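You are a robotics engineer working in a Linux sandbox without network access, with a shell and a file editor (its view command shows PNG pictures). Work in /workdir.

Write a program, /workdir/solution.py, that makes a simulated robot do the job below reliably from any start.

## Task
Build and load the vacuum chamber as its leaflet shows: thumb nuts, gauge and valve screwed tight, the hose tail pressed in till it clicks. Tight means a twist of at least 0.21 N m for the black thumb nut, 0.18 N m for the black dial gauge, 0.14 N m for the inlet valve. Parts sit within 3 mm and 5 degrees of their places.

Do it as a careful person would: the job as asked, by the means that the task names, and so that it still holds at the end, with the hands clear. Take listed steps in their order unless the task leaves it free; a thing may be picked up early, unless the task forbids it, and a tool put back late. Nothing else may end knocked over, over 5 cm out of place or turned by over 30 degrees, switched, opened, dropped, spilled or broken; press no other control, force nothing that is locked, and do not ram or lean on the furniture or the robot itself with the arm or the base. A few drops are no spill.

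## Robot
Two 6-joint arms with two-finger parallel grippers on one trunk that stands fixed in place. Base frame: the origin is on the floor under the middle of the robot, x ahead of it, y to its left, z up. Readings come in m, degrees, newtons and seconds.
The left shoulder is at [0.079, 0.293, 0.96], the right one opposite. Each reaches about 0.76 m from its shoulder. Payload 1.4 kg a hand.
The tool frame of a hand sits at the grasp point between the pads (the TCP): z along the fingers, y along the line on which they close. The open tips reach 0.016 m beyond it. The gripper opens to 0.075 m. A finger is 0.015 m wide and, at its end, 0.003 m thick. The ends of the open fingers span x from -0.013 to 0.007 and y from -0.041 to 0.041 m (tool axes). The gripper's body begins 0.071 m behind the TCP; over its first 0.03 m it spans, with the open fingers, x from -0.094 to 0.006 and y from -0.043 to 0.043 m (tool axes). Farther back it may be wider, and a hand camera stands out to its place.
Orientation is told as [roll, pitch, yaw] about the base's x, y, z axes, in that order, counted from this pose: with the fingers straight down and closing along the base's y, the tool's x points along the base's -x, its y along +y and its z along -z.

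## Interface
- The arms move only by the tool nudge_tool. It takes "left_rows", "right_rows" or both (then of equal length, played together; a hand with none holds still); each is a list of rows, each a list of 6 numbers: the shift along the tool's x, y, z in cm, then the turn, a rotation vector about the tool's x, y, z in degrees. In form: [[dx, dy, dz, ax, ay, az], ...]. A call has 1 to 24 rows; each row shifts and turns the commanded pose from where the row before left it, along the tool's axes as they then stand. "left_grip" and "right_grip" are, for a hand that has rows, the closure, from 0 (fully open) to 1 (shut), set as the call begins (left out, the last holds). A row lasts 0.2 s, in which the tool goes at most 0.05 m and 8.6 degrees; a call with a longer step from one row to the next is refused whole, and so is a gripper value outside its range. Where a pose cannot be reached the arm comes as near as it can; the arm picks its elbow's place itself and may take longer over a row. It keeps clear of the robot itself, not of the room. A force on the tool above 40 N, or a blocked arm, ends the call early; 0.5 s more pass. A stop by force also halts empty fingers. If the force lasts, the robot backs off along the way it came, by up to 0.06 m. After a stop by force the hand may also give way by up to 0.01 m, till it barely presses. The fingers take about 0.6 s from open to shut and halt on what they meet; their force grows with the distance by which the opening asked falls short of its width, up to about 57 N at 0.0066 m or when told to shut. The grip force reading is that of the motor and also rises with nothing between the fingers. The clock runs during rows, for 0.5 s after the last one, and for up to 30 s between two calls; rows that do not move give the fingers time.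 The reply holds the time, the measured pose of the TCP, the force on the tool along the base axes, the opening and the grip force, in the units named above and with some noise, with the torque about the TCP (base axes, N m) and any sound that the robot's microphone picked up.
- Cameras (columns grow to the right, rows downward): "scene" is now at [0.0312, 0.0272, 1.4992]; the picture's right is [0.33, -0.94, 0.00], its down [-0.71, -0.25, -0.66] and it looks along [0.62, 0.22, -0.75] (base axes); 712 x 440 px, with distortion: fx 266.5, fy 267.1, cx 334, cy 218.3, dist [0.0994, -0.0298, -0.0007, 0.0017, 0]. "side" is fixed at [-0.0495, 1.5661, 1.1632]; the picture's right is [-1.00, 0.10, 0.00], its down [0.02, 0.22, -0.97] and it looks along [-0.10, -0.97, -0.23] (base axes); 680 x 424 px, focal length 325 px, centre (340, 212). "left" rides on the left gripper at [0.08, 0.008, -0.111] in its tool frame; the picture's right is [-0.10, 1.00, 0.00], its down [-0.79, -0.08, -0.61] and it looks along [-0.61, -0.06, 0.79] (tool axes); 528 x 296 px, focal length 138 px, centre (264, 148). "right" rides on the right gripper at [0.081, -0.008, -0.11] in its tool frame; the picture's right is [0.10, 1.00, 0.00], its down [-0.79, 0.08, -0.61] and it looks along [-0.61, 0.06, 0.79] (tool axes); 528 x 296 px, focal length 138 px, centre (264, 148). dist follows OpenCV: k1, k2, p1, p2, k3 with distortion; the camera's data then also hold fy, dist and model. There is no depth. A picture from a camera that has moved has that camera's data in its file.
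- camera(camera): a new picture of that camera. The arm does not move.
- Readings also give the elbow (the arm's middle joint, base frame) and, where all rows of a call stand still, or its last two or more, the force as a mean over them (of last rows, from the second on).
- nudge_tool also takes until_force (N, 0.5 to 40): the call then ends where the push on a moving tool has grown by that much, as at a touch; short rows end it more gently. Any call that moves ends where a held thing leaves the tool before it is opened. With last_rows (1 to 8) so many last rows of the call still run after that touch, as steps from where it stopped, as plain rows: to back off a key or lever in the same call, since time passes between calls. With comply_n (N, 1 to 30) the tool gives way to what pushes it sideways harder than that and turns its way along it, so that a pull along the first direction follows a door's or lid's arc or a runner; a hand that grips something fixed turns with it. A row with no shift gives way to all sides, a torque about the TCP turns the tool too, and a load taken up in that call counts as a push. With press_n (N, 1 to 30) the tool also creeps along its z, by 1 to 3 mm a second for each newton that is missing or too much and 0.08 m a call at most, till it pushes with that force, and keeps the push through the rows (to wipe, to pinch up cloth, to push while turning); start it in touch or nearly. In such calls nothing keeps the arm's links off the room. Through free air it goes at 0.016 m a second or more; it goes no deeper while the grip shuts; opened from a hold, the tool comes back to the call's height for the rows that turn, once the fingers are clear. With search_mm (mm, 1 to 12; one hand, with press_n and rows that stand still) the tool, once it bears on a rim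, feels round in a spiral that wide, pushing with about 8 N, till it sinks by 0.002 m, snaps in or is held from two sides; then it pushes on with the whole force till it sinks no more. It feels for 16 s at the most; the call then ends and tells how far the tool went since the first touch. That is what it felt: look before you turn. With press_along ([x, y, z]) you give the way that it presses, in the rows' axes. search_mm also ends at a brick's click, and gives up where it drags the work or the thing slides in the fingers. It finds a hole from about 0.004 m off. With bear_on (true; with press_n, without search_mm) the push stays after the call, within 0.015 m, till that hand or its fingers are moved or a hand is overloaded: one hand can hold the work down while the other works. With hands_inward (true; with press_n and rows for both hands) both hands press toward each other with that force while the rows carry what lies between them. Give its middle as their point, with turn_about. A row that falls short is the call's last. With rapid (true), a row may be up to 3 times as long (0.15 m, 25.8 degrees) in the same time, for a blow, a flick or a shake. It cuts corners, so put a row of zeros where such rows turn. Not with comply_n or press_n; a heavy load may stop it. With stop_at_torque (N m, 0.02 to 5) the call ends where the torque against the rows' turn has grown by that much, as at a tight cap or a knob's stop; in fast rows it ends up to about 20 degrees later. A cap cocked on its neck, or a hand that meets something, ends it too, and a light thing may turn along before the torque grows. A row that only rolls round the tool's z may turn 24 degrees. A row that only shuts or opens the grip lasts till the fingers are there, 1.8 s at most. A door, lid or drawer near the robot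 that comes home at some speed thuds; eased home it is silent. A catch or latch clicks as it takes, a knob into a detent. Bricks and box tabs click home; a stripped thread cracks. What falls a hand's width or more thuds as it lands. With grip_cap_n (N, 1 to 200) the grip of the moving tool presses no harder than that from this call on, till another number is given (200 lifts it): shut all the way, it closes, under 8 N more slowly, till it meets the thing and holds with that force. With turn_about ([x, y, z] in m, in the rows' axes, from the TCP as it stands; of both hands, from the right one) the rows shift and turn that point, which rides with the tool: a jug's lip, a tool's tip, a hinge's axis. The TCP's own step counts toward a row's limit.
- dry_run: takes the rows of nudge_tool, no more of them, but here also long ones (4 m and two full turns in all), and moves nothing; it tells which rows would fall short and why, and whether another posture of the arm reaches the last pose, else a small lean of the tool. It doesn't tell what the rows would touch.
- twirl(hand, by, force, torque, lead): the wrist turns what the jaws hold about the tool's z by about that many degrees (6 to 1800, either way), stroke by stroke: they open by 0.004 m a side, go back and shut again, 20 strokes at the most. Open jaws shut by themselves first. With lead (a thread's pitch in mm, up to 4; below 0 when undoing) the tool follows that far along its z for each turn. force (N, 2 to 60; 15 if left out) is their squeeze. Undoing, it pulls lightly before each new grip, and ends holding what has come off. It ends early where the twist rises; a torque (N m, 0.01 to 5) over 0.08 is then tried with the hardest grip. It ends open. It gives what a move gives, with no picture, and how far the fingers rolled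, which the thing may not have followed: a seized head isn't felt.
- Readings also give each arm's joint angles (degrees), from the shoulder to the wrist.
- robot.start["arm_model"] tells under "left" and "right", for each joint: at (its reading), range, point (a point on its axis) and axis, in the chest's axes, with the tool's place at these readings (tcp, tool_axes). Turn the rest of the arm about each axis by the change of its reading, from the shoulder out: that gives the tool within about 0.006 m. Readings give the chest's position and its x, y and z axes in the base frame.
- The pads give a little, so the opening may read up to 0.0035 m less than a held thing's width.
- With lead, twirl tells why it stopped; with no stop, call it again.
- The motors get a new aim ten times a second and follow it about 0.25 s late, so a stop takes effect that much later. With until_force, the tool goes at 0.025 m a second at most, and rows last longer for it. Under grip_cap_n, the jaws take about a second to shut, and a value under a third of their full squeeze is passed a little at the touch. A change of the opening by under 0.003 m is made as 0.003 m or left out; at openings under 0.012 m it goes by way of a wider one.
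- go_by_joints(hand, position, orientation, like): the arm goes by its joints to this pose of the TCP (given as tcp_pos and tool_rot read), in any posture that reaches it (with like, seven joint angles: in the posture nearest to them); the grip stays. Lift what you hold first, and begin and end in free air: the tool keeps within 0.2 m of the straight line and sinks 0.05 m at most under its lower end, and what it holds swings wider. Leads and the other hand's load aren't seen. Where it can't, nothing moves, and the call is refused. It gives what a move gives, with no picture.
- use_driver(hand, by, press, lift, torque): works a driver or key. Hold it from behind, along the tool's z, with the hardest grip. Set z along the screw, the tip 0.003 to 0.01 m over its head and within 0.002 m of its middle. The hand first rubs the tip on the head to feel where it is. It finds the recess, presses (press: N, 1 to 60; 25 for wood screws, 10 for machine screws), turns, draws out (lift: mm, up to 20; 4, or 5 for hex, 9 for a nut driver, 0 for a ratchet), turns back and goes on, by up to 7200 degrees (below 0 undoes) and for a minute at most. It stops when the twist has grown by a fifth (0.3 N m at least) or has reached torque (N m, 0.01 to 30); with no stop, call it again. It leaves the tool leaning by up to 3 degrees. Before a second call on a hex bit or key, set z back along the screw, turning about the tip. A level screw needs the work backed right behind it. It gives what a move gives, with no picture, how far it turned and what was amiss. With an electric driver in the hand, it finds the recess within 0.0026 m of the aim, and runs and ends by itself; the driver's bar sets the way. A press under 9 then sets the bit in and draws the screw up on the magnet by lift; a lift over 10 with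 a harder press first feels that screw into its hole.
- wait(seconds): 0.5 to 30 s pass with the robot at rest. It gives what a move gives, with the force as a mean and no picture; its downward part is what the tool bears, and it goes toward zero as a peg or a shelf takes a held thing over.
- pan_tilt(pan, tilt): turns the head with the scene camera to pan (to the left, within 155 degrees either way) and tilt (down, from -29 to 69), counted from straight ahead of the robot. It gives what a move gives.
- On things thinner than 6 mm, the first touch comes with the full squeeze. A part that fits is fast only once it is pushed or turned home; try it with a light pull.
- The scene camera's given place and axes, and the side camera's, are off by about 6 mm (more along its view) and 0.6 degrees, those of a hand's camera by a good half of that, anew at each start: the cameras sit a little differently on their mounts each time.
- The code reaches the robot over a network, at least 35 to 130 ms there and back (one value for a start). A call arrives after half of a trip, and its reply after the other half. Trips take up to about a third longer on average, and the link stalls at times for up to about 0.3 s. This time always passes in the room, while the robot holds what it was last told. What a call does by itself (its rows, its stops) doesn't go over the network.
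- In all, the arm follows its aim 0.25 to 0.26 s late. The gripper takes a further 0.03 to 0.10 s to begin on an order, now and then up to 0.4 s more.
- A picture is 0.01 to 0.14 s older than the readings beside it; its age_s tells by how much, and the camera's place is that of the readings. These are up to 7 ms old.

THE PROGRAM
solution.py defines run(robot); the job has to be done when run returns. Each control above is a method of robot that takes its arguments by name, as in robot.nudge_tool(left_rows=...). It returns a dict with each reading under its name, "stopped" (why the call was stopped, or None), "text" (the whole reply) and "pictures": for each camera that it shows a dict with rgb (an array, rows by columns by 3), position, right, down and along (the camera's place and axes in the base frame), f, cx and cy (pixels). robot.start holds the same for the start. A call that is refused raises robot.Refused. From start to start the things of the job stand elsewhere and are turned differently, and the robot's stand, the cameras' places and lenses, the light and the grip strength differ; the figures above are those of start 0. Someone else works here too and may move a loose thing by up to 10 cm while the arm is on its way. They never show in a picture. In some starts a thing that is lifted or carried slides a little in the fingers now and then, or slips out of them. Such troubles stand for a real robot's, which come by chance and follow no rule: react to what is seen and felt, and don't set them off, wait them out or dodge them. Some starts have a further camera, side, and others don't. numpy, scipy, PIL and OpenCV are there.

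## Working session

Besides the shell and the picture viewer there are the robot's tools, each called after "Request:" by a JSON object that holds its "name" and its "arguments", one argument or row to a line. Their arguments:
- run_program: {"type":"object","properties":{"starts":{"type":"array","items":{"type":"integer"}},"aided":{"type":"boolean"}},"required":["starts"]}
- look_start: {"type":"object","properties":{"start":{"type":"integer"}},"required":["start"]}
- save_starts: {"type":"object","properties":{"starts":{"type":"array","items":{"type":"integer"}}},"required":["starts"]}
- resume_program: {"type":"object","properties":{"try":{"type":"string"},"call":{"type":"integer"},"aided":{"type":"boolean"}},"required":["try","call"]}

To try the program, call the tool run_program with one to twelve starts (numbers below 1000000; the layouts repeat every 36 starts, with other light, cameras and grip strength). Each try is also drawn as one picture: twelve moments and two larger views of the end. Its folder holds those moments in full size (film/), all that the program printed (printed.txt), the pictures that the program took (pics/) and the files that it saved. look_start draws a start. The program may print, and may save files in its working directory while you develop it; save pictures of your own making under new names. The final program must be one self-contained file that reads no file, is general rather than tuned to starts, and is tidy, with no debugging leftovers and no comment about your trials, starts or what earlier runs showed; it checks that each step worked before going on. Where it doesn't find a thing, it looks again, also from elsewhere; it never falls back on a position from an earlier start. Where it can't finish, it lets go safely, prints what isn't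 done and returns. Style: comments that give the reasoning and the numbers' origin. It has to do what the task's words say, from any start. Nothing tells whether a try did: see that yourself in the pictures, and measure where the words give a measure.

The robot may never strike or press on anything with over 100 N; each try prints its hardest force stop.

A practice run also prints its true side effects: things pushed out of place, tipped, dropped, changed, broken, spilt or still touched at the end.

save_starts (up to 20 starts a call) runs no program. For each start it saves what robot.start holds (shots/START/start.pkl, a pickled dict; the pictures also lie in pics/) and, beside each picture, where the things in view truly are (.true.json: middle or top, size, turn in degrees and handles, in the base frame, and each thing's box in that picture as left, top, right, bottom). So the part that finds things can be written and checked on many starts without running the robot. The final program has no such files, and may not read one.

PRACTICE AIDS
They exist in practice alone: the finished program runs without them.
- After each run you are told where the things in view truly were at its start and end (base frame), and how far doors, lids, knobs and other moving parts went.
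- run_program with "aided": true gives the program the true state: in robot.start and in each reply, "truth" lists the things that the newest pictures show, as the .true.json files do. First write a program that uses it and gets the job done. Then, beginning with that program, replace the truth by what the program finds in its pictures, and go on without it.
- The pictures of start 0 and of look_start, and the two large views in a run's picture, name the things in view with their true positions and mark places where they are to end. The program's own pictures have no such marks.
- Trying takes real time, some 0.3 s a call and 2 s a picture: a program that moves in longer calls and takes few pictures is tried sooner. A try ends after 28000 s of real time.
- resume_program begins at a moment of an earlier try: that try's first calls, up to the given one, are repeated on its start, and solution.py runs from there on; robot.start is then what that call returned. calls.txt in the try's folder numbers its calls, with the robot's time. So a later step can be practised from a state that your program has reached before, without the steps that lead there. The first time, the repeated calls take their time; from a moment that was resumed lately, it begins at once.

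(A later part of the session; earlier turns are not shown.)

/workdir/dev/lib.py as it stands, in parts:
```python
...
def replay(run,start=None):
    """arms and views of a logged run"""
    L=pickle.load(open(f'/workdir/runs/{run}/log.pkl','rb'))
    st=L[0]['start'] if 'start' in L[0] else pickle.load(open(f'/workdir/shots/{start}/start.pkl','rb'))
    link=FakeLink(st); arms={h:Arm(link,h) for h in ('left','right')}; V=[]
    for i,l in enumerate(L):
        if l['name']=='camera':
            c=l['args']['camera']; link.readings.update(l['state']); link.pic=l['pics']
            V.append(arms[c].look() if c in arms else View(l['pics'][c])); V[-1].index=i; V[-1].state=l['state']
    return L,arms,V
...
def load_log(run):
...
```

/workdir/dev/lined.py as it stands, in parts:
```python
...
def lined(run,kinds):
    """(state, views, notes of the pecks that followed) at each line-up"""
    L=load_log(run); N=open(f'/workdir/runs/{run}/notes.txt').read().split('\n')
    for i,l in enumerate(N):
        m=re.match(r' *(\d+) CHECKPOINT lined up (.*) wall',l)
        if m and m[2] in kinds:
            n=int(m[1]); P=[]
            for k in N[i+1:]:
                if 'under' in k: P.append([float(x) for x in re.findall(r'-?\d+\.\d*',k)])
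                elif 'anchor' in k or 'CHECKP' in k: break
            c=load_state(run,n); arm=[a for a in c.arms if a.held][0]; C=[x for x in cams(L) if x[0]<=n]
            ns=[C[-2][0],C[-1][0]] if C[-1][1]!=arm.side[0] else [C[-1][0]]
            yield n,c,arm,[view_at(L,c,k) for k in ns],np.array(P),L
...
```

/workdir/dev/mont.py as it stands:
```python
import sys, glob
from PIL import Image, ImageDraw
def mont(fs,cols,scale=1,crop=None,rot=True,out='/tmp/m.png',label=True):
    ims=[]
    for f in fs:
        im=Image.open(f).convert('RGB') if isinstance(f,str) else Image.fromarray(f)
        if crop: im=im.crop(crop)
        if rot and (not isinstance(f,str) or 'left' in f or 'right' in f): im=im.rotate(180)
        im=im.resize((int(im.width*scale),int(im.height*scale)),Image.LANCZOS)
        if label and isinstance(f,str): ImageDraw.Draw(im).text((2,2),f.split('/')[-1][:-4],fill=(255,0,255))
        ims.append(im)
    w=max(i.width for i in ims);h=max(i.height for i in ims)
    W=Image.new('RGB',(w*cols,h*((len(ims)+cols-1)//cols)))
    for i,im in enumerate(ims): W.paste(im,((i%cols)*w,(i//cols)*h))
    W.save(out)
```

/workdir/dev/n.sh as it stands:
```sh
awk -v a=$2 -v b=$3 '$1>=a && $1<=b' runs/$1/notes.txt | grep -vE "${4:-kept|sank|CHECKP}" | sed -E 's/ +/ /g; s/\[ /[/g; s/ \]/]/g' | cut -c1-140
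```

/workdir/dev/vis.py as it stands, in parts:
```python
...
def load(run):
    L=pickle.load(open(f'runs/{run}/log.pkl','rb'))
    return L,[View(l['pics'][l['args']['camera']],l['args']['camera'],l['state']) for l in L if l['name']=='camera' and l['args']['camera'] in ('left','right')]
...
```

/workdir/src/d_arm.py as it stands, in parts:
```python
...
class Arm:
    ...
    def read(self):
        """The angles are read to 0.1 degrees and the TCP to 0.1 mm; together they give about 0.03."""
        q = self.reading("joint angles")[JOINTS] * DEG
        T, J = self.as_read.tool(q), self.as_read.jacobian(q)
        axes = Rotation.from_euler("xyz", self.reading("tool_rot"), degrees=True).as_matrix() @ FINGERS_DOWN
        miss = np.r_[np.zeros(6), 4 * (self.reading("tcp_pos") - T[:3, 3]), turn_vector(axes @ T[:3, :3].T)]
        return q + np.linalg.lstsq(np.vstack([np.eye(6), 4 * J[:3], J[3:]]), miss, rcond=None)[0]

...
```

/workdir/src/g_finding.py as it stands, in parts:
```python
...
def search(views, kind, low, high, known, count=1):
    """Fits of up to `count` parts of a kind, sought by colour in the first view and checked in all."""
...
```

```bash
cd /workdir && cat > /tmp/a.py <<'EOF'
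exec(open('dev/lib.py').read())
L=load_log('036_start0')
for l in L:
    if l['n'] in (220,230):
        print(l['name'],[k for k in l['reply']])
        t=l['reply'].get('truth')
        print(type(t), str(t)[:1800])
EOF
python /tmp/a.py
```

```text
camera ['stopped', 'text', 'taken', 'truth', 'pictures']
<class 'list'> [{'name': 'chamber base', 'centre': [0.418, 0.079, 0.82], 'size': [0.176, 0.176, 0.16], 'yaw': -80.0, 'tilt': 0, 'foot_top_z': [0.74, 0.9]}, {'name': 'flat black gasket', 'centre': [0.418, 0.08, 0.755], 'size': [0.12, 0.12, 0.004], 'yaw': -138.0, 'tilt': 0, 'foot_top_z': [0.753, 0.757]}, {'name': 'red rim gasket', 'centre': [0.682, 0.48, 0.745], 'size': [0.12, 0.12, 0.01], 'yaw': -173.0, 'tilt': 0, 'foot_top_z': [0.74, 0.75]}, {'name': 'clear chamber tube', 'centre': [0.613, 0.297, 0.795], 'size': [0.108, 0.108, 0.11], 'yaw': 98.0, 'tilt': 0, 'foot_top_z': [0.74, 0.85]}, {'name': 'white blank cradle', 'centre': [0.418, 0.079, 0.763], 'size': [0.075, 0.03, 0.02], 'yaw': 100.0, 'tilt': 0, 'foot_top_z': [0.753, 0.773]}, {'name': 'steel sinker weight', 'centre': [0.4, 0.31, 0.752], 'size': [0.078, 0.03, 0.024], 'yaw': -95.0, 'tilt': 0, 'foot_top_z': [0.74, 0.764]}, {'name': 'chamber lid', 'centre': [0.621, -0.1, 0.76], 'size': [0.141, 0.151, 0.016], 'yaw': -80.0, 'tilt': 0, 'foot_top_z': [0.752, 0.768]}, {'name': 'maple pen blank', 'centre': [0.414, 0.104, 0.818], 'size': [0.02, 0.02, 0.08], 'yaw': 11.0, 'tilt': 1, 'foot_top_z': [0.778, 0.858]}, {'name': 'maple pen blank', 'centre': [0.455, -0.261, 0.785], 'size': [0.02, 0.02, 0.08], 'yaw': -82.0, 'tilt': 0, 'foot_top_z': [0.745, 0.825]}, {'name': 'maple pen blank', 'centre': [0.461, -0.306, 0.785], 'size': [0.02, 0.02, 0.08], 'yaw': -82.0, 'tilt': 0, 'foot_top_z': [0.745, 0.825]}, {'name': 'wide steel washer',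 'centre': [0.363, -0.077, 0.767], 'size': [0.022, 0.022, 0.002], 'yaw': -82.0, 'tilt': 0, 'foot_top_z': [0.766, 0.768]}, {'name': 'wide steel washer', 'centre': [0.37, -0.133, 0.767], 'size': [0.022, 0.022, 0.002], 'yaw': -82.0, 'tilt': 0, 'foot_top_z': [0.766, 0.768]}, {'name': 'wide steel washer', 'centre': [0.378,
nudge_tool ['stopped', 'text', 'clock', 'left_tcp_pos', 'left_tool_rot', 'left_contact_force', 'left_moment', 'left_opening', 'left_finger_force', 'left_joint angles', 'left_elbow', 'right_tcp_pos', 'right_tool_rot', 'right_contact_force', 'right_moment', 'right_opening', 'right_finger_force', 'right_joint angles', 'right_elbow', "right joints allow a turn about the tool's z of", 'chest position', 'chest axes', 'head pan, tilt', 'truth', 'pictures']
<class 'list'> [{'name': 'chamber base', 'centre': [0.418, 0.079, 0.82], 'size': [0.176, 0.176, 0.16], 'yaw': -80.0, 'tilt': 0, 'foot_top_z': [0.74, 0.9]}, {'name': 'flat black gasket', 'centre': [0.418, 0.08, 0.755], 'size': [0.12, 0.12, 0.004], 'yaw': -138.0, 'tilt': 0, 'foot_top_z': [0.753, 0.757]}, {'name': 'red rim gasket', 'centre': [0.682, 0.48, 0.745], 'size': [0.12, 0.12, 0.01], 'yaw': -173.0, 'tilt': 0, 'foot_top_z': [0.74, 0.75]}, {'name': 'clear chamber tube', 'centre': [0.613, 0.297, 0.795], 'size': [0.108, 0.108, 0.11], 'yaw': 98.0, 'tilt': 0, 'foot_top_z': [0.74, 0.85]}, {'name': 'white blank cradle', 'centre': [0.417, 0.079, 0.764], 'size': [0.075, 0.03, 0.02], 'yaw': 100.0, 'tilt': 2, 'foot_top_z': [0.753, 0.774]}, {'name': 'steel sinker weight', 'centre': [0.4, 0.31, 0.752], 'size': [0.078, 0.03, 0.024], 'yaw': -95.0, 'tilt': 0, 'foot_top_z': [0.74, 0.764]}, {'name': 'chamber lid', 'centre': [0.621, -0.1, 0.76], 'size': [0.141, 0.151, 0.016], 'yaw': -80.0, 'tilt': 0, 'foot_top_z': [0.752, 0.768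]}, {'name': 'maple pen blank', 'centre': [0.412, 0.103, 0.811], 'size': [0.02, 0.02, 0.08], 'yaw': 10.0, 'tilt': 0, 'foot_top_z': [0.771, 0.851]}, {'name': 'maple pen blank', 'centre': [0.455, -0.261, 0.785], 'size': [0.02, 0.02, 0.08], 'yaw': -82.0, 'tilt': 0, 'foot_top_z': [0.745, 0.825]}, {'name': 'maple pen blank', 'centre': [0.461, -0.306, 0.785], 'size': [0.02, 0.02, 0.08], 'yaw': -82.0, 'tilt': 0, 'foot_top_z': [0.745, 0.825]}, {'name': 'wide steel washer', 'centre': [0.363, -0.077, 0.767], 'size': [0.022, 0.022, 0.002], 'yaw': -82.0, 'tilt': 0, 'foot_top_z': [0.766, 0.768]}, {'name': 'wide steel washer', 'centre': [0.37, -0.133, 0.767], 'size': [0.022, 0.022, 0.002], 'yaw': -82.0, 'tilt': 0, 'foot_top_z': [0.766, 0.768]}, {'name': 'wide steel washer', 'centre': [0.378,
```

```bash
cd /workdir && cat > dev/tr.py <<'EOF'
"""python dev/tr.py RUN a b kinds(comma) [note regex]: true poses (mm, from the base's middle) where they changed, beside the notes"""
import sys,pickle,re,numpy as np
run,a,b,kinds=sys.argv[1],int(sys.argv[2]),int(sys.argv[3]),sys.argv[4].split(','); rx=sys.argv[5] if len(sys.argv)>5 else 'under|down|FAILED|SITS|PLAN'
every=len(sys.argv)>6
L=pickle.load(open(f'/workdir/runs/{run}/log.pkl','rb')); notes={}
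for l in open(f'/workdir/runs/{run}/notes.txt'):
    m=re.match(r' *(\d+) (.*)',l)
    if m and re.search(rx,m[2]): notes.setdefault(int(m[1]),[]).append(re.sub(r' +',' ',m[2]).replace('[ ','[').replace(' ]',']').strip()[:90])
last={}
for l in L:
    T=l['reply'].get('truth') or []
    base=[t for t in T if t['name']=='chamber base']
    if base: B=np.array(base[0]['centre'])*[1,1,0]
    if not a<=l['n']<=b or not (l['n'] in notes or every): continue
    out=[]
    for k in kinds:
        now=[]
        for t in T:
            if k in t['name'] and not (k=='blank' and 'cradle' in t['name']):
                c=np.round((np.array(t['centre'])-(B if k!='base' else 0))*1000).astype(int); s=f"{k[:3]}({c[0]},{c[1]} z{round(t['foot_top_z'][0]*1000-740)} y{t['yaw']:.0f} t{t['tilt']})"; now.append(s)
                if s not in last.get(k,[]): out.append(s)
        last[k]=now
    if out or l['n'] in notes: print(l['n'],' '.join(out),'|',' ; '.join(notes.get(l['n'],[])))
EOF
python dev/tr.py 036_start0 215 540 blank,cradle | cut -c1-170
```

```text
230 bla(-6,24 z31 y10 t0) bla(37,-340 z5 y-82 t0) bla(43,-385 z5 y-82 t0) cra(-1,0 z13 y100 t2) | under 2.78 at [-0.06 0.26 0.] [-1.59 -0.28]
236 bla(-6,24 z33 y10 t0) cra(-1,0 z13 y100 t0) | under 1.30 at [-0.38 0.38 -0.02] [-1.11 -0.6]
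247 bla(-6,23 z32 y11 t0) cra(-1,0 z13 y101 t1) | under 2.37 at [-0.45 -0.06 -0.02] [-0.62 -0.5]
255 bla(-6,23 z33 y11 t0) cra(-1,0 z13 y101 t0) | under 1.73 at [-0.08 0.13 -0.01] [0.34 -0.9]
268 bla(-6,23 z32 y11 t0) | under 1.90 at [0.62 0.15 -0.03] [-0.47 -0.95]
281 bla(-5,23 z34 y10 t1) | under 0.08 at [0.11 1.02 -0.09] [-0.49 0.58]
294 bla(-8,24 z34 y10 t1) cra(-1,0 z13 y100 t0) | under -0.75 at [-0.38 1.41 -0.15] [-2.04 0.65]
311 bla(-7,24 z35 y11 t2) | under 0.39 at [-0.59 0.19 -0.15] [-1.81 1.02]
324 bla(-9,22 z33 y12 t2) | under 1.12 at [-0.6 -0.06 0.05] [-2.88 -0.78]
326 bla(-4,26 z45 y12 t2) | FAILED the blank does not go into its seat
346 bla(-5,24 z31 y10 t0) | under 1.03 at [-0.1 -0.09 0.04] [-0.29 -0.56]
368 bla(-6,24 z30 y10 t0) cra(-1,0 z13 y100 t1) | under 3.06 at [-0.68 0.71 0.03] [-1.02 0.23]
380 bla(-6,24 z33 y10 t0) cra(-1,0 z13 y100 t0) | under 0.65 at [-0.2 0.27 0.02] [-1.91 0.69]
392 bla(-6,24 z30 y10 t0) cra(-1,0 z13 y100 t3) | under 3.46 at [-0.06 0.31 0.01] [-1.51 -0.1]
404 bla(-6,23 z28 y10 t1) cra(-1,0 z13 y100 t5) | under 5.40 at [0.49 -0.14 -0.01] [-0.96 -1.47]
405 bla(-5,22 z17 y10 t0) cra(-1,-1 z13 y100 t0) | down [-1.06 -0.96 0.02] [-0.27 -0.08 0.08]
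410  | SITS blank [0.24 0.81 -0.51] [1.48 -0.41 1.57] 0.48 0.78 ; PLAN blank right 1.64 24.00 20.00
428 bla(-5,22 z17 y12 t0) bla(-2,1 z32 y12 t2) | under 0.55 at [-0.25 0.04 0.01] [-0.13 0.28]
443 bla(-7,22 z17 y12 t3) bla(-2,1 z27 y11 t2) cra(-1,-1 z13 y100 t3) | under 5.19 at [0.24 0.48 -0.02] [-0.6 -0.66]
444 bla(-5,23 z17 y12 t0) bla(-1,-1 z17 y11 t1) cra(-1,-1 z13 y100 t0) | down [0.75 -0.9 0.51] [0.09 0.13 -0.27]
449 bla(0,-1 z17 y10 t0) | SITS blank [0.68 -0.79 0.36] [0.22 0.7 -1.49] 0.94 0.77 ; PLAN blank right 3.26 18.00 20.00
522 bla(25,34 z18 y31 t79) bla(34,13 z19 y22 t82) bla(-5,10 z59 y11 t62) cra(-4,-1 z13 y106 t82) | under 4.74 at [-0.9 -0.82 -0.01] [-1.14 -1.34]
523 bla(25,34 z18 y17 t77) bla(-8,8 z43 y11 t63) cra(-3,-1 z13 y106 t85) | down [-2.97 -2.87 -4.57] [-0.34 0.7 0.04]
528 bla(-9,9 z43 y14 t90) cra(-3,-1 z13 y106 t84) | SITS blank [-0.62 1.58 -0.7] [-1.52 -1.93 1.35] 0.41 0.59
536  | FAILED the blank has not stayed in its place
```

```bash
cd /workdir && python dev/tr.py 036_start0 456 523 blank,cradle "under|down|FAILED|miss|target|held|~" all | cut -c1-190 | head -70
```

```text
456 bla(-5,23 z17 y12 t0) bla(0,-1 z17 y10 t0) bla(43,-385 z5 y-82 t0) cra(-1,-1 z13 y100 t0) | 
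458 bla(42,-385 z19 y-83 t1) | 
459 bla(42,-385 z25 y-83 t1) | 
460  | held [1.38 0.03 0.53] [-0.38 3.1 -0.05] 0.93 0.67 0.71 19.00
461 bla(14,-47 z106 y6 t1) | 
462 bla(2,-20 z112 y11 t2) | 
463  | target [-0.23 -0.21 -0.01] 0.70 0.51 ; held [1.91 -0.06 2.37] [0.35 1.21 0.06] 0.91 0.72 0.68 19.00
464 bla(-4,25 z17 y12 t1) bla(1,4 z16 y10 t4) bla(8,-14 z95 y11 t8) cra(0,1 z13 y100 t0) | 
466  | target [1.03 1.9 -0.37] 0.65 0.57 ; held [-0.1 0.84 -4.67] [0.85 -1.52 0.9] 0.60 0.34 0.77 19.60 ; miss [7.8 1.33] 0.26 askew 4.30 above 66.82
467 bla(-4,26 z17 y12 t2) bla(3,5 z16 y11 t6) bla(12,-13 z94 y12 t12) cra(1,1 z13 y100 t1) | 
468 bla(-4,27 z17 y11 t4) bla(2,6 z16 y10 t8) bla(12,-11 z94 y14 t13) cra(1,1 z13 y100 t0) | 
469 bla(-4,28 z17 y10 t5) bla(2,6 z16 y10 t9) | 
470 bla(11,-10 z94 y14 t14) | 
471 bla(2,7 z16 y10 t9) | 
472 bla(-4,28 z17 y10 t6) bla(11,-10 z94 y13 t14) | 
474 bla(-3,30 z16 y10 t10) bla(4,9 z16 y10 t14) bla(18,-11 z91 y15 t25) cra(1,2 z12 y100 t1) | 
475 bla(8,59 z22 y-20 t69) bla(16,47 z41 y-24 t74) bla(22,-4 z67 y8 t64) cra(-5,15 z13 y108 t60) | 
477  | target [-0.44 -0.56 -0.63] 0.28 0.42 ; held [-0.19 -1.61 -1.81] [-1.07 -3.62 -0.6] 0.24 0.07 0.73 19.30 ; miss [-23.7 11.68] 2.13 askew 1.03 above -0.00
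478 bla(25,34 z18 y31 t79) bla(34,13 z19 y22 t82) bla(-3,12 z64 y10 t65) cra(-4,-1 z13 y106 t82) | 
479 bla(-7,7 z62 y10 t64) | 
480 bla(-3,10 z63 y10 t65) | 
481 bla(-5,7 z62 y10 t64) | 
482 bla(-5,7 z61 y10 t64) | 
483 bla(-4,8 z61 y10 t64) | 
484 bla(-5,7 z59 y10 t64) | 
487 bla(-4,9 z67 y10 t65) | 
489  | target [-1.16 -0.99 0.03] 0.27 0.42 ; held [-2.42 -0.51 0.64] [-0.25 2.61 -0.67] 0.30 0.19 0.72 19.30 ; miss [-0.43 5.62] 0.43 askew 3.71 above 2.01
490 bla(-6,11 z69 y11 t68) | 
491 bla(-5,11 z69 y11 t67) | 
492 bla(-4,10 z69 y11 t67) | 
494 bla(-3,12 z69 y11 t67) | 
495 bla(-3,11 z69 y11 t67) | 
501  | target [-0.81 -1.03 -0.07] 0.31 0.42 ; held [2.68 0.44 -1.79] [0.46 -0.8 -0.18] 0.32 0.21 0.64 19.30 ; miss [1.28 -4.21] 0.11 askew 0.50 above -2.01
502 bla(-3,11 z73 y11 t67) | 
503 bla(-2,10 z72 y11 t67) | 
504 bla(-2,9 z72 y11 t67) | 
510  | target [-0.84 -1.03 -0.08] 0.30 0.43 ; held [-3.28 -0.97 1.22] [-0.54 -3.98 0.31] 0.36 0.18 0.74 19.30 ; miss [-0.44 -1.8] -0.21 askew 3.43 above 3.75
511 bla(-3,13 z73 y11 t63) | 
513 bla(-4,11 z73 y11 t63) | 
514 bla(-3,12 z73 y11 t63) | 
515 bla(-4,11 z69 y11 t63) | 
516 bla(-3,12 z69 y11 t63) | 
517 bla(-2,12 z69 y11 t63) | 
518 bla(-4,12 z69 y11 t63) | 
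519 bla(-3,11 z69 y11 t63) | 
520 bla(-3,12 z69 y11 t63) | 
521 bla(-4,11 z69 y11 t63) | 
522 bla(-5,10 z59 y11 t62) | under 4.74 at [-0.9 -0.82 -0.01] [-1.14 -1.34]
523 bla(25,34 z18 y17 t77) bla(-8,8 z43 y11 t63) cra(-3,-1 z13 y106 t85) | down [-2.97 -2.87 -4.57] [-0.34 0.7 0.04]
```

```bash
cd /workdir && python dev/tr.py 036_start5 175 1000 blank,cradle | cut -c1-150 | head -80
```

```text
175 bla(47,-302 z5 y-90 t0) bla(47,-347 z5 y-90 t0) bla(47,-392 z5 y-90 t0) cra(-1,0 z13 y89 t0) | SITS cradle [-1.04 -0.36 0.08] [0.44 -0.42 -0.34] 0
208 bla(-1,22 z33 y-4 t0) | under 0.80 at [0.18 -0.07 0.] [-0.43 0.02]
232 bla(0,22 z33 y-4 t0) | under 0.56 at [0. 0.35 0.03] [-0.1 0.05]
245 bla(-1,22 z32 y-4 t0) cra(-1,-1 z13 y89 t0) | under 1.64 at [-0.22 -0.28 -0.05] [-0.63 -0.61]
257 bla(-1,22 z34 y-4 t0) | under 1.68 at [0.05 0.25 0.03] [-0.81 -0.06]
271 bla(-1,21 z33 y-4 t0) | under 2.96 at [-0.09 -0.04 0.04] [-1.15 -0.83]
283 bla(-1,23 z32 y-4 t0) | under 2.49 at [0.06 -0.46 -0.02] [-0.63 -0.14]
298 bla(-1,22 z32 y-4 t0) | under 1.35 at [-0.05 0.5 0.02] [-0.73 0.57]
308 bla(0,22 z32 y-4 t0) | under 1.97 at [0.62 0.12 -0.08] [-0.29 0.55]
322 bla(-2,23 z33 y-4 t1) | under 1.12 at [-1.3 0.5 0.06] [-1.91 0.65]
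329 bla(4,29 z54 y-4 t2) | FAILED the blank does not go into its seat
348 bla(-1,20 z33 y-4 t0) | under 2.45 at [-0.23 -0.1 0.01] [-0.65 -0.6]
362 bla(-1,23 z28 y-4 t1) | under 7.60 at [0.14 0.92 -0.09] [-1.08 1.11]
363 bla(0,23 z17 y-4 t0) cra(0,-1 z13 y88 t0) | down [-1.07 1.51 -3.83] [-0.02 0.17 0.42]
369  | SITS blank [1.28 0.27 -0.84] [0.65 0.52 -3.05] 0.91 0.78 ; PLAN blank right 1.06 24.00 20.00
409 bla(1,23 z17 y-2 t0) bla(-2,-3 z33 y-1 t0) | under 2.03 at [-0.1 0.21 -0.] [-0.75 0.03]
427 bla(0,-4 z33 y-2 t1) | under 2.14 at [0.23 -0.27 0.02] [-0.8 -0.22]
434 bla(-1,-3 z33 y-2 t0) | under 2.62 at [-0.36 0.32 0.02] [-0.96 -0.15]
445  | under 2.56 at [0.03 0.48 -0.03] [-0.83 -0.56]
454 bla(-2,-4 z33 y-2 t1) | under 3.31 at [-0.32 -0.1 0.02] [-1.31 -0.92]
468 bla(-1,-3 z33 y-1 t0) | under 2.52 at [0.03 0.98 0.11] [-0.93 0.56]
476 bla(-1,-3 z33 y-1 t1) | under 3.29 at [0.41 -0.09 0.09] [-0.49 -0.89]
486 bla(-1,-3 z33 y-4 t1) | under 2.83 at [-0.54 0.2 -0.03] [-1.69 -0.66]
502 bla(-1,-3 z33 y-2 t0) | under 2.65 at [0.92 0.2 -0.] [-0.26 -0.22]
507 bla(4,3 z49 y-2 t2) | FAILED the blank does not go into its seat
527 bla(-2,-4 z33 y-2 t0) | under 2.93 at [-0.26 -0.26 0.] [-1.34 -0.69]
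541 bla(-1,-3 z33 y-3 t0) cra(0,0 z13 y88 t0) | under 2.54 at [0.08 0.2 -0.03] [-0.85 -0.19]
549 bla(0,-3 z33 y-2 t0) | under 2.02 at [0.56 0.72 -0.01] [0.01 0.28]
559 bla(-1,-3 z33 y-1 t0) | under 1.80 at [-0.14 0.63 0.12] [-0.87 0.23]
572 bla(-1,-2 z33 y-2 t0) | under 1.51 at [-0.08 0.42 0.04] [-1.05 0.46]
584 bla(-1,-3 z33 y-1 t0) | under 0.69 at [-0.68 0.53 0.19] [-0.49 0.25]
596 bla(1,24 z17 y-2 t0) bla(-1,-2 z33 y-3 t0) | under 2.84 at [0.64 0.71 -0.09] [-0.7 0.45]
605 bla(1,23 z17 y-2 t0) bla(-1,-3 z33 y0 t0) | under 2.64 at [0.38 -0.22 0.1] [-0.74 -0.76]
616 bla(-1,-2 z32 y-2 t0) cra(0,-1 z13 y88 t0) | under 2.82 at [0.17 1.39 -0.14] [-0.44 0.66]
620 bla(3,-1 z47 y-2 t2) | FAILED the blank does not go into its seat
633 bla(130,-109 z0 y-61 t0) | PLAN blank right 1.10 24.00 20.00
664 bla(1,24 z17 y1 t0) bla(-3,-4 z33 y5 t1) cra(0,0 z13 y88 t0) | under 2.16 at [-1.39 -2.07 -0.02] [-2.11 -2.6]
674 bla(-2,-2 z33 y4 t1) | under 1.92 at [-0.14 0.12 0.07] [-1.1 -0.17]
681  | under 2.23 at [-0.11 0.27 0.04] [-0.93 -0.3]
690 bla(-2,-1 z33 y5 t1) | under 2.02 at [-0.02 0.35 -0.04] [-0.9 -0.21]
703 bla(-2,-3 z33 y4 t1) | under 2.49 at [0.01 -0.51 0.05] [-1.05 -1.3]
725 bla(-2,-2 z33 y3 t1) | under 4.12 at [-0.46 1.2 -0.02] [-2.06 0.49]
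737 bla(-3,-1 z33 y6 t1) | under 2.52 at [-0.12 -0.46 -0.05] [-1.05 -0.99]
750 bla(-1,-3 z33 y3 t1) | under 4.06 at [0.38 0.6 -0.04] [-1.28 -0.26]
767 bla(-2,-2 z33 y4 t1) | under 2.45 at [0.09 0.7 0.08] [-0.99 0.31]
770 bla(2,1 z50 y3 t2) | FAILED the blank does not go into its seat
791 bla(-1,-2 z33 y6 t1) | under 1.11 at [0.2 0.39 -0.01] [0.4 -0.33]
804 bla(0,24 z17 y1 t0) bla(-3,-2 z33 y4 t1) | under 3.96 at [-0.13 -0.2 0.05] [-1.48 -1.08]
814 bla(1,24 z17 y1 t0) bla(-2,-2 z33 y2 t0) | under 1.86 at [-0.82 0.37 -0.1] [-1.41 0.07]
823 bla(-3,-1 z33 y5 t1) | under 1.97 at [-0.14 0.18 -0.07] [-1.14 -0.]
833 bla(-2,-2 z33 y3 t1) | under 2.20 at [0.45 -1.14 -0.06] [-0.42 -1.29]
840 bla(-1,-2 z33 y2 t1) | under 1.81 at [0.44 0.17 -0.11] [0.07 -0.66]
853 bla(-3,-2 z33 y3 t0) | under 2.82 at [-0.39 0.12 -0.08] [-1.31 -0.51]
860 bla(-3,-1 z33 y6 t1) | under 1.30 at [-0.02 0.46 -0.06] [-0.51 0.09]
867 bla(-2,-2 z33 y3 t1) | under 1.71 at [-0.36 -0.47 -0.02] [-1.18 -0.52]
870 bla(1,1 z48 y3 t2) | FAILED the blank does not go into its seat
883 bla(131,-109 z0 y-56 t0) | PLAN blank right 1.34 24.00 20.00
914 bla(-1,25 z17 y0 t1) bla(-2,1 z24 y1 t2) cra(-1,0 z13 y89 t1) | under 7.64 at [-0.17 -0.02 -0.02] [-0.89 -0.78]
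915 bla(0,25 z17 y0 t0) bla(-2,1 z17 y1 t1) cra(-1,1 z13 y89 t0) | down [0.66 -0.94 1.74] [-0. -0.05 -0.28]
920 bla(-1,1 z17 y1 t0) | SITS blank [0.4 -0.48 0.22] [-0.27 -0.26 -3.53] 0.88 0.59 ; PLAN blank right 1.68 12.00 20.00
951 bla(-1,1 z17 y0 t0) bla(-1,-25 z33 y-2 t1) | under 0.88 at [0.25 0.04 0.02] [-0.21 -0.22]
961 bla(0,24 z17 y0 t0) bla(-1,0 z17 y0 t0) bla(-2,-25 z27 y-3 t1) cra(-1,-1 z13 y89 t0) | under 5.76 at [0.99 0.63 -0.] [-0.98 -0.69]
962 bla(-1,-24 z19 y-3 t1) cra(0,-1 z13 y89 t0) | down [0. 0.17 0.67] [-0.1 0.21 0.04]
967 bla(-1,0 z17 y-1 t0) bla(0,-24 z17 y-3 t0) cra(0,0 z13 y89 t0) | SITS blank [0.45 0.18 -1.24] [-0.27 0.52 -2.07] 0.91 0.76 ; PLAN sinker left 0.97
```

```bash
cd /workdir && bash dev/n.sh 036_start5 369 432 "sank|CHECK" | cut -c1-120; bash dev/n.sh 036_start5 633 676 "sank|CHECK" | cut -c1-120;  bash dev/n.sh 036_start5 883 915 "sank|CHECK" | cut -c1-120
```

```text
 369 anchor right [0.23 1.17 2.33] [0.04 0.24 -0.47] 0.78 0.58
 369 anchor left [1.93 0.84 -0.97] [-0.28 0.26 -0.66] 0.59 0.47
 369 SITS blank [1.28 0.27 -0.84] [0.65 0.52 -3.05] 0.91 0.78
 369 PLAN blank right 1.06 24.00 20.00
 371 anchor right [-0.77 -0.41 1.35] [0.07 0.02 0.09] 0.69 0.75
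 371 sight blank [-0.95 -0.4 0.] -1.76 0.84 0.59
 373 anchor right [-1. -0.88 1.64] [-0.08 0.12 0.13] 0.67 0.71
 373 sight blank [-0.9 -0.01 0.] 0.72 0.93 0.82
 376 at grasp [-0.67 -0.1 -0.98] [0.15 0.66 -0.72]
 377 opening 19.40 22.0
 379 held [-0.17 0.02 0.41] [0.04 -2.35 0.03] 0.95 0.83 0.65 19.40
 381 watch 3.97 False [-193.89 23.46 46.99]
 384 anchor right [-0.13 1.64 1.27] [0.53 0.45 -0.1] 0.78 0.71
 384 target [0.33 -0.14 0.01] 0.94 0.72
 384 held [1.14 -0.06 -0.92] [0.2 0.47 -0.02] 0.86 0.87 0.65 19.40
 387 anchor right [0.98 0.57 1.56] [0.29 0.3 -0.46] 0.86 0.70
 387 anchor left [4.83 -4.14 -0.44] [-0.49 0.59 1.] 0.73 0.35
 387 target [0.22 0.34 -0.48] 0.84 0.59
 387 held [1.97 -0.14 -1.44] [-0.3 0.34 -0.32] 0.67 0.52 0.65 19.40
 387 miss [-0.53 -2.7] 0.03 askew 0.32 above 10.89
 394 anchor right [0.3 1.5 0.91] [0.38 0.31 -0.37] 0.85 0.69
 394 anchor left [7. -5.53 -1.29] [-0.62 0.29 0.12] 0.76 0.32
 394 target [0.23 0.43 -0.34] 0.78 0.62
 394 held [2.83 0.11 -0.18] [0.5 2.33 0.64] 0.68 0.56 0.71 19.40
 394 miss [0.13 0.87] -0.38 askew 3.24 above 5.11
 399 anchor right [0.12 1.4 1.33] [0.31 0.27 -0.33] 0.85 0.69
 399 anchor left [7.03 -5.56 -1.32] [-0.62 0.29 0.13] 0.75 0.32
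 399 target [-0.13 0.15 -0.37] 0.68 0.60
 399 held [0.38 0.26 -0.99] [-0.31 0.28 0.67] 0.78 0.59 0.71 19.40
 399 miss [-0.27 -1.41] -0.95 askew 0.51 above -0.55
 404 anchor right [0.5 0.89 0.7] [0.33 0.34 -0.36] 0.85 0.69
 404 anchor left [6.94 -5.54 -1.22] [-0.62 0.26 0.13] 0.76 0.33
 404 target [0.1 0.26 -0.28] 0.79 0.63
 404 held [-0.3 -0.18 0.55] [-0.06 0.26 -1.79] 0.79 0.56 0.64 19.40
 404 miss [0.29 -0.58] 1.70 askew 0.29 above 7.10
 409 under 2.03 at [-0.1 0.21 -0.] [-0.75 0.03]
 415 anchor right [1.21 0.84 1.75] [0.41 0.25 -0.47] 0.83 0.69
 415 anchor left [6.95 -5.52 -1.27] [-0.61 0.29 0.15] 0.75 0.32
 415 target [-0.38 0.27 -0.35] 0.70 0.58
 415 held [-1.43 -0.09 0.07] [0.13 -0.52 0.8] 0.67 0.61 0.79 19.40
 415 miss [0.11 0.39] -0.78 askew 0.42 above 0.19
 422 anchor right [0.9 0.41 1.32] [0.17 0.29 -0.47] 0.86 0.70
 422 anchor left [6.9 -5.52 -1.24] [-0.62 0.28 0.14] 0.77 0.33
 422 target [0.23 0.11 -0.3] 0.74 0.61
 422 held [1.54 0.33 -0.39] [0. 0.26 0.14] 0.82 0.46 0.84 19.40
 422 miss [0.24 -1.01] 0.25 askew 0.16 above 5.39
 427 under 2.14 at [0.23 -0.27 0.02] [-0.8 -0.22]
 432 anchor right [-0.18 2.02 1.64] [0.42 0.35 -0.25] 0.85 0.69
 432 anchor left [6.9 -5.57 -1.3] [-0.6 0.32 0.1] 0.77 0.32
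 432 target [0.1 0.15 -0.36] 0.67 0.59
 432 held [-1.44 -0.24 1.48] [0.22 -0.37 0.49] 0.63 0.64 0.76 19.40
 432 miss [-0.99 1.31] 0.01 askew 0.79 above 3.37
 633 PLAN blank right 1.10 24.00 20.00
 635 sight blank [-2.77 -1.74 0.48] 0.63 0.73 0.98
 637 sight blank [2.61 -0.4 0.67] -3.74 0.77 0.71
 640 at grasp [-0.61 0.4 0.2] [-0.26 -0.6 3.8]
 641 opening 19.40 22.2
 644 held [0.22 -0.38 1.18] [-0.63 -0.7 0.14] 0.88 0.44 0.47 19.40
 645 watch 4.52 True [-195.91 21.86 47.44]
 646 anchor right [0.2 1.67 1.42] [0.52 0.41 -0.12] 0.88 0.71
 646 target [-0.18 -0.27 -0.01] 0.91 0.73
 646 held [0.46 -0.05 -2.33] [0.35 -1.49 0.09] 0.74 0.66 0.49 19.40
 649 anchor right [0.54 0.72 1.55] [0.17 0.33 -0.47] 0.88 0.70
 649 anchor left [5.59 -6.31 -0.99] [-0.53 0.31 1.32] 0.79 0.36
 649 target [-0.05 0.03 0.02] 0.85 0.54
 649 held [0.17 -0.11 -1.6] [0.01 0.83 0.34] 0.75 0.52 0.48 19.40
 649 miss [-0.64 -1.33] -0.62 askew 0.42 above 14.25
 655 anchor right [-0.38 1.58 0.96] [0.31 0.39 -0.29] 0.89 0.69
 655 anchor left [6.64 -7.21 -1.29] [-0.6 0.14 0.12] 0.79 0.33
 655 target [-0.08 0.07 0.02] 0.74 0.62
 655 held [-0.2 -0.24 -0.47] [0.5 -0.34 -2.36] 0.94 0.53 0.56 19.40
 655 miss [-0.41 1.1] 2.81 askew 0.94 above 5.35
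 664 under 2.16 at [-1.39 -2.07 -0.02] [-2.11 -2.6]
 670 anchor right [-0.28 1.84 1.21] [0.36 0.35 -0.22] 0.89 0.68
 670 anchor left [6.58 -7.22 -1.32] [-0.6 0.18 0.17] 0.79 0.33
 670 target [-0.44 0.12 0.13] 0.73 0.54
 670 held [0.51 0.51 0.06] [-0.38 0.07 1.68] 0.68 0.60 0.76 19.40
 670 miss [1.32 2.3] -1.10 askew 0.99 above 5.77
 674 under 1.92 at [-0.14 0.12 0.07] [-1.1 -0.17]
 883 PLAN blank right 1.34 24.00 20.00
 885 sight blank [0.53 0.11 0.63] 5.97 0.78 0.98
 887 sight blank [-1.13 -1.32 0.73] 0.88 0.78 0.98
 890 at grasp [-0.45 0.03 0.32] [-0.67 0.32 -1.03]
 891 opening 19.40 22.1
 894 held [-1.56 -0.28 0.48] [-0.01 -2.09 0.1] 0.97 0.84 0.66 19.40
 895 watch 4.05 False [-179.35 23.11 67.24]
 898 anchor right [0.32 0.95 1.66] [0.44 0.42 -0.36] 0.74 0.72
 898 target [0.31 -0.26 0.] 0.88 0.74
 898 held [-0.12 -0.01 -0.23] [-0.04 0.22 -0.] 0.84 0.88 0.66 19.40
 901 anchor right [0.36 1.22 1.55] [0.26 0.29 -0.46] 0.86 0.71
 901 anchor left [2.06 -1.74 -0.73] [-0.09 0.28 -0.12] 0.82 0.30
 901 target [0.12 -0.14 0.13] 0.92 0.60
 901 held [1.23 -0.02 0.86] [0.02 2.68 -0.43] 0.89 0.66 0.65 19.40
 901 miss [0.24 1.53] 0.38 askew 2.41 above 14.40
 909 anchor right [0.2 1.1 1.06] [0.37 0.36 -0.4] 0.85 0.70
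 909 anchor left [2.04 -1.75 -0.67] [-0.14 0.22 -0.15] 0.83 0.28
 909 target [-0.04 0. 0.09] 0.87 0.63
 909 held [-0.5 -0.3 0.47] [-0.1 -0.16 -1.95] 0.91 0.84 0.64 19.40
 909 miss [-0.1 0.4] 2.59 askew 2.04 above 4.62
 914 under 7.64 at [-0.17 -0.02 -0.02] [-0.89 -0.78]
 915 down [0.66 -0.94 1.74] [-0. -0.05 -0.28]
```

```bash
cd /workdir && bash dev/n.sh 036_start7 572 650 "sank|CHECK" | cut -c1-125 | head -75; python dev/tr.py 036_start7 575 640 washer,base,lid "hook|down|FAILED" | cut -c1-150
```

```text
 572 PLAN washer left 1.25 36.00 22.00
 574 anchor left [-0.73 -1.22 6.08] [-0.2 0.75 0.61] 0.57 0.67
 574 sight washer [-0.03 -0.23 -0.] -0.00 0.76 0.80
 576 anchor left [-1.73 -2. 5.99] [-0.31 0.59 0.46] 0.55 0.62
 576 sight washer [0.12 -0.35 -0.] 0.00 0.70 0.80
 579 at grasp [1.55 -0.09 -0.3] [-0.43 0.05 -0.2]
 580 opening 19.60 38.6
 583 held [-0.4 -0.01 -1.] [0.02 -0.7 -0.] 0.90 0.42 0.57 19.60
 585 anchor left [0.88 -2.05 2.54] [-0.33 0.33 -0.46] 0.81 0.50
 585 target [-0.17 0.03 -0.08] 0.78 0.73
 585 held [0.02 -0.07 0.05] [-0. 0.09 0.] 0.88 0.91 0.56 19.60
 588 anchor left [7.38 1.18 6.65] [-0.25 -0.19 -0.37] 0.61 0.54
 588 target [-0.04 0.03 -0.02] 0.55 0.73
 588 held [-0.7 -0.01 -0.92] [-0.01 1.37 -0.] 0.93 0.25 0.56 19.60
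 588 miss [2.47 1.02] 0.00 askew 1.33 above 13.00
 599 anchor left [17.45 3.15 5.88] [-0.46 0.17 0.15] 0.80 0.50
 599 target [-0.17 0.05 -0.06] 0.68 0.76
 599 held [0.04 -0.05 0.06] [-0.01 0. -0.01] 0.93 0.93 0.54 19.60
 599 miss [-0.96 11.67] 0.42 askew 1.95 above 6.66
 608 anchor left [18.8 2.56 5.85] [-0.65 0.08 0.46] 0.78 0.54
 608 target [-0.3 -0.28 -0.05] 0.49 0.76
 608 held [1.53 -0.07 2.01] [-0.04 -0.45 0.] 0.93 0.92 0.57 19.60
 608 miss [-2.36 1.56] 0.25 askew 0.37 above 4.23
 611 hook touch [-14.24 -1.4 4.65] tip 17.00 [-1.3 0.7 -1.2]
 612 hook swept2.5 [-4.87 -3.16 -5.72] tip 17.00 [4.6 -1.7 1.1]
 613 hook level [0.8 -10.43 -19.61] tip 17.00 [4.1 -1.6 1.4]
 614 down [-2.42 -2.19 -2.66] [-0.58 -0.04 -0.49]
 616 ~ heard: thud
 617 PLAN nut left 0.69 18.00 30.00
 619 sight nut [1.5 0.28 0.57] -0.00 0.94 0.83
 621 sight nut [-1.14 -0.53 1.34] -0.00 0.85 0.85
 628 at grasp [0.37 0.31 -0.52] [-0.24 -0.04 0.11]
 629 opening 28.40 34.8
 631 held [0.07 0.05 0.1] [-0. 1. 0.] 0.80 0.79 0.58 28.40
 633 anchor left [11.64 3.76 7.36] [-0.07 1.05 0.15] 0.17 0.69
 633 FAILED the base is not where it was
 635 watch 2.97 False [-85.61 170.8 188.64]
 635 no way left 0.02
 635 no way left 0.01
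 635 watch 2.89 False [-112.1 141.42 188.13]
 635 no way left 0.02
 635 no way left 0.01
 635 watch 2.79 False [-50.36 208.11 214.14]
 635 no way left 0.02
 635 no way left 0.01
 635 watch 2.50 False [-117.88 -55.93 204.68]
 635 no way left 0.02
 635 no way left 0.01
 635 watch 2.48 False [-156.68 -46.19 231.76]
 635 no way left 0.02
 635 no way left 0.01
 635 watch 2.93 False [-84.47 128.81 226.42]
 635 no way left 0.02
 635 no way left 0.01
 635 watch 2.83 False [-7.59 222.11 206.84]
 635 no way left 0.02
 635 no way left 0.01
 635 watch 2.83 False [3.28 180.55 169.06]
 635 no way left 0.02
 635 no way left 0.01
 635 watch 2.79 False [33.64 222.4 207.57]
 635 no way left 0.02
 635 no way left 0.01
 635 watch 2.78 False [-2.71 236.79 199.13]
 635 no way left 0.02
 635 no way left 0.01
 635 no way left 0.02
 635 no way left 0.01
 635 FAILED no clear way for the left arm
 638 no way left 0.02
 638 no way left 0.02
 638 no way left 0.01
 638 FAILED no clear way for the left arm
 641 FAILED the nut can't be set in with this grip
 644 no way left 0.02
611 was(-49,-55 z137 y-63 t0) was(-46,57 z137 y-45 t0) was(89,-10 z162 y-44 t20) bas(467,80 z0 y-91 t0) lid(13,-1 z131 y-91 t0) | hook touch [-14.24 -
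612 was(84,-7 z150 y-45 t26) | hook swept2.5 [-4.87 -3.16 -5.72] tip 17.00 [4.6 -1.7 1.1]
613 was(87,-7 z143 y-43 t10) | hook level [0.8 -10.43 -19.61] tip 17.00 [4.1 -1.6 1.4]
614 was(89,-1 z142 y-43 t8) | down [-2.42 -2.19 -2.66] [-0.58 -0.04 -0.49]
633 was(203,-18 z0 y59 t0) | FAILED the base is not where it was
635  | FAILED no clear way for the left arm
638  | FAILED no clear way for the left arm
```

```bash
cd /workdir && cat src/c_vision.py
```

```text
# ---------------------------------------------------------------------------
# Pictures, and fitting a part's edges to them
# ---------------------------------------------------------------------------

def sample(image, pixels):
    shape = pixels.shape[:-1]
    u, v = pixels.reshape(shape[0], -1, 2).astype(np.float32).transpose(2, 0, 1)
    out = cv2.remap(image, u, v, cv2.INTER_CUBIC, borderMode=cv2.BORDER_REPLICATE)
    return out.reshape(shape + image.shape[2:])


class View:
    """One picture as a pinhole camera at the pose T (x right, y down, z ahead)."""

    def __init__(self, picture):
        self.f = picture["f"]
        self.middle = np.array([picture["cx"], picture["cy"]]) - 0.5  # counted from pixel centres
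        self.K = np.array([[self.f, 0, self.middle[0]], [0, self.f, self.middle[1]], [0, 0, 1]])
        self.rgb = np.ascontiguousarray(picture["rgb"])
        self.free = np.ones(self.rgb.shape[:2], np.uint8)  # 0 where the robot is in the way
        if "dist" in picture:
            lens = self.K.copy()
            lens[1, 1] = picture.get("fy", self.f)
            maps = cv2.initUndistortRectifyMap(lens, np.array(picture["dist"], float), None, self.K,
                                               self.free.shape[::-1], cv2.CV_32FC1)
            self.rgb = cv2.remap(self.rgb, *maps, cv2.INTER_CUBIC)
            self.free = cv2.erode(cv2.remap(self.free, *maps, cv2.INTER_NEAREST), np.ones((5, 5)))
        axes = np.array([picture["right"], picture["down"], picture["along"]]).T
        self.T = pose(Rotation.from_matrix(axes).as_matrix(), picture["position"])
        self.arm = self.shares = None
        self.hands = []  # other hands that stood in the picture, as (solids, pose)
        self.balance(np.ones(3))

    def balance(self, gains):
        self.balanced = rgb = self.rgb.astype(np.float32) * np.asarray(gains, np.float32)
        light = rgb.mean(2)
        self.colour = cv2.GaussianBlur(np.dstack([light, rgb[..., 0] - rgb[..., 1], rgb[..., 2] - light]),
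                                       (0, 0), 0.5)
        self.du, self.dv = (cv2.Scharr(self.colour, -1, *d) / 32 for d in ((1, 0), (0, 1)))

    def pixels(self, points):
        """Pixels of points in the camera's axes; those behind it land far outside."""
        ahead = points[..., 2:] > 0.01
        return np.where(ahead, points[..., :2] / np.maximum(points[..., 2:], 0.01) * self.f + self.middle, -99)

    def project(self, points):
        return self.pixels(apply(inverse(self.T), points))

    def rays(self, pixels):
        flat_rays = np.concatenate([(pixels - self.middle) / self.f, np.ones(pixels.shape[:-1] + (1,))], -1)
        return unit(flat_rays @ self.T[:3, :3].T)

    def usable(self, pixels):
        rows, columns = self.free.shape
        u, v = np.moveaxis(np.round(pixels).astype(int), -1, 0)
        inside = (u > 1) & (u < columns - 2) & (v > 1) & (v < rows - 2)
        return inside & (self.free[np.clip(v, 0, rows - 1), np.clip(u, 0, columns - 1)] > 0)

    def cover(self, points, margin=2):
        """Mark the convex hull of these points (camera axes) as not usable."""
        points = points[points[:, 2] > 0.011]
        if len(points) > 2:
            hull = cv2.convexHull(np.round(np.clip(self.pixels(points), -3000, 3000)).astype(np.int32))
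            cv2.fillConvexPoly(self.free, hull, 0)
            cv2.polylines(self.free, [hull], True, 0, 2 * margin)


def unhidden(points, eye, things):
    """Which points the eye sees past things, given as (solids, pose)."""
    shown = np.ones(len(points), bool)
    for solids, T in things:
        there, eye_there = apply(inverse(T), points), apply(inverse(T), eye)
        for solid in solids:
            if not solid.clear and shown.any():
                shown[shown] = ~solid.hides(there[shown], eye_there)
    return shown


class Outline:
    """The edges of solids at the pose T that a view can see, as short samples."""

    def __init__(self, view, solids, T, others=(), masked=True):
        self.view, self.to_camera = view, inverse(view.T) @ T
        eye = inverse(self.to_camera)[:3, 3]
        curves = [(s, c) for s in solids for c in s.curves(eye)]
        per_curve = lambda values: np.repeat(np.array(values, float), [len(c) for _, c in curves], 0)
        data = np.vstack([c for _, c in curves])
        points, along, inward, faces = data[:, :3], data[:, 3:6], data[:, 6:9], data[:, 9]
        pixels = self.pixels(points)
        shown = (faces > 0) | (per_curve([s.clear for s, _ in curves]) > 0)
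        shown[shown] = unhidden(points[shown], eye, [(solids, np.eye(4))])
        self.whole = max(shown.sum(), 1)
        shown &= view.usable(pixels) if masked else pixels[:, 0] > 0
        shown[shown] = unhidden(apply(T, points[shown]), view.T[:3, 3], [*others, *view.hands])
        # A crease close beside an outline would only be drawn to that stronger edge.
        crease = faces == 2
        if (shown & crease).any() and (shown & ~crease).any():
            gap = cKDTree(pixels[shown & ~crease]).query(pixels[shown & crease])[0]
            shown[shown & crease] = gap > 2.5
        step = self.pixels(points + 1e-4 * along) - pixels
        normals = unit(step[:, ::-1] * [1, -1])
        normals[np.sum(normals * (self.pixels(points + 1e-4 * inward) - pixels), 1) < 0] *= -1
        tones = per_curve([(0, 0, 0) if s.tone is None else s.tone for s, _ in curves])
        tones[crease] = 0
        # Samples closer than a pixel and a half share their evidence.
        weights = per_curve([s.weight for s, _ in curves]) * np.where(crease, 0.5, 1)
        weights *= np.clip(norm(step) * 1e4 * 1.5 * MM, 0.1, 1.5) / 1.5
        self.all_points, self.shown = points, shown
        self.points, self.at, self.normals = points[shown], pixels[shown], normals[shown]
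        self.tones, self.weights = tones[shown], weights[shown]
        self.curve = per_curve(range(len(curves)))[shown]

    def pixels(self, points):
        return self.view.pixels(apply(self.to_camera, points))

    def strength(self, gradient):
        """Edge strength from colour gradients (sample, position, channel)."""
        signed = np.einsum("npc,nc->np", gradient, self.tones)
        return np.where(self.tones.any(1)[:, None], signed, norm(gradient))

    def measure(self, reach):
        """Offset in pixels to the picture's edge along each normal, and its clarity."""
        offsets = np.arange(-reach - 0.5, reach + 0.75, 0.25)
        at = self.at[:, None] + offsets[:, None] * self.normals[:, None]
        own = (sample(self.view.du, at) * self.normals[:, None, :1]
               + sample(self.view.dv, at) * self.normals[:, None, 1:])
        # Pooling along the curve lifts faint edges over the grain and the wood's streaks.
        pooled, count = own.copy(), np.ones(len(own))
        for k in (1, 2):
            near = (self.curve[k:] == self.curve[:-k]) & (norm(self.at[k:] - self.at[:-k]) < 8)
            pooled[k:] += own[:-k] * near[:, None, None]
            pooled[:-k] += own[k:] * near[:, None, None]
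            count[k:] += near
            count[:-k] += near
        strength = np.maximum(self.strength(pooled / count[:, None, None]), 0)
        inner = strength[:, 1:-1]
        peaks = (inner >= strength[:, :-2]) & (inner > strength[:, 2:])
        merit = peaks * np.sqrt(inner) * np.exp(-(offsets[1:-1] / reach) ** 2)
        best, rows = merit.argmax(1) + 1, np.arange(len(merit))
        before, peak, after = (strength[rows, best + k] for k in (-1, 0, 1))
        offset = offsets[best] + 0.125 * (before - after) / np.minimum(before - 2 * peak + after, -1e-6)
        clarity = np.clip((peak - 1.5) / 6, 0, 1) * (merit.max(1) > 0)  # the grain gives about 1.5
        return np.where(clarity > 0, offset, 0), clarity

    def jacobian(self):
        """Pixels along the normals per shift and turn of the part, in its own axes."""
        p = apply(self.to_camera, self.points)
        slope = np.column_stack([self.normals, -np.sum(self.normals * p[:, :2], 1) / p[:, 2]])
        slope = (slope * self.view.f / p[:, 2:]) @ self.to_camera[:3, :3]
        return np.column_stack([slope, np.cross(self.points, slope)])

    def evidence(self, at):
        """How well edges run through the samples if they lay at these pixels (sample, trial, 2)."""
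        rows, columns = self.view.free.shape
        u, v = np.moveaxis(np.round(at).astype(int), -1, 0)
        u, v = np.clip(u, 0, columns - 1), np.clip(v, 0, rows - 1)
        du, dv, n = self.view.du[v, u], self.view.dv[v, u], self.normals[:, None]
        across = self.strength(du * n[..., :1] + dv * n[..., 1:])
        merit = np.clip(across - 0.5 * np.abs(self.strength(du * n[..., 1:] - dv * n[..., :1])), 0, 8)
        return self.weights @ merit / self.weights.sum()

    def best_shift(self, radius):
        """The shift in whole pixels that puts the outline on the most edges."""
        steps = np.arange(-radius, radius + 1)
        shifts = np.stack(np.meshgrid(steps, steps), -1).reshape(-1, 2)
        merit = self.evidence(self.at[:, None] + shifts) * (1 - 0.1 * (norm(shifts) / radius) ** 2)
        return shifts[merit.argmax()], merit.max()

    def best_slide(self, T, radius):
        """The same for a level shift of the part, which stands at T, by up to `radius`."""
        pixel = norm(apply(self.to_camera, self.points.mean(0))) / self.view.f
        steps = np.linspace(-radius, radius, 2 * int(min(radius / pixel, 25)) + 3)
        shifts = np.stack(np.meshgrid(steps, steps, 0), -1).reshape(-1, 3)
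        merit = self.evidence(self.pixels(self.points[:, None] + shifts @ T[:3, :3]))
        merit *= 1 - 0.1 * (norm(shifts) / radius) ** 2
        return shifts[merit.argmax()], merit.max()


def level_spread(T, spread):
    """The covariance, in the axes of T, of shifts (mm) and turns (degrees) along the base's axes."""
    to_part = np.kron(np.eye(2), T[:3, :3].T) * spread * np.repeat([MM, DEG], 3)
    return to_part @ to_part.T


class Fit:
    """A part's pose from its edges in some views, held toward a prior.

    `spread` is the prior's standard deviation of shift (mm) and turn (degrees) in the
    part's axes, or its covariance. `match` is the share of the visible edges that were
    found where the pose puts them, and `seen` the share of the part in the best view.
    """

    def __init__(self, views, solids, T, spread, others=(), reaches=(4, 3, 2, 1.5, 1.5), start=None,
                 masked=True):
        spread = np.array(spread, float)
        covariance = spread if spread.ndim == 2 else np.diag((spread * np.repeat([MM, DEG], 3)) ** 2)
        prior = np.linalg.inv(covariance)
        self.T, self.match, self.seen, self.information = T if start is None else start, 0.0, 0.0, prior
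        for reach in reaches:
            outlines = [Outline(view, solids, self.T, others, masked) for view in views]
            outlines = [o for o in outlines if len(o.at) > 5]
            if not outlines:
                self.match = self.seen = 0.0
                return
            offset, clarity = np.hstack([o.measure(reach) for o in outlines])
            J, weights = np.vstack([o.jacobian() for o in outlines]), np.hstack([o.weights for o in outlines])
            back = inverse(self.T) @ T
            pull, step = prior @ np.r_[back[:3, 3], turn_vector(back)], np.zeros(6)
            for _ in range(6):
                miss = offset - J @ step
                # Neighbouring samples share their errors, so each counts as 0.7 px, not 0.3.
                w = weights * clarity / (1 + (miss / (0.4 * reach)) ** 2) ** 2 / 0.7 ** 2
                self.information = J.T @ (J * w[:, None]) + prior
                step = np.linalg.solve(self.information, J.T @ (w * offset) + pull)
            self.T = self.T @ nudged(step)
            self.match = weights @ (clarity * (np.abs(miss) < 0.7)) / weights.sum()
            self.seen = max(len(o.at) / o.whole for o in outlines)
```

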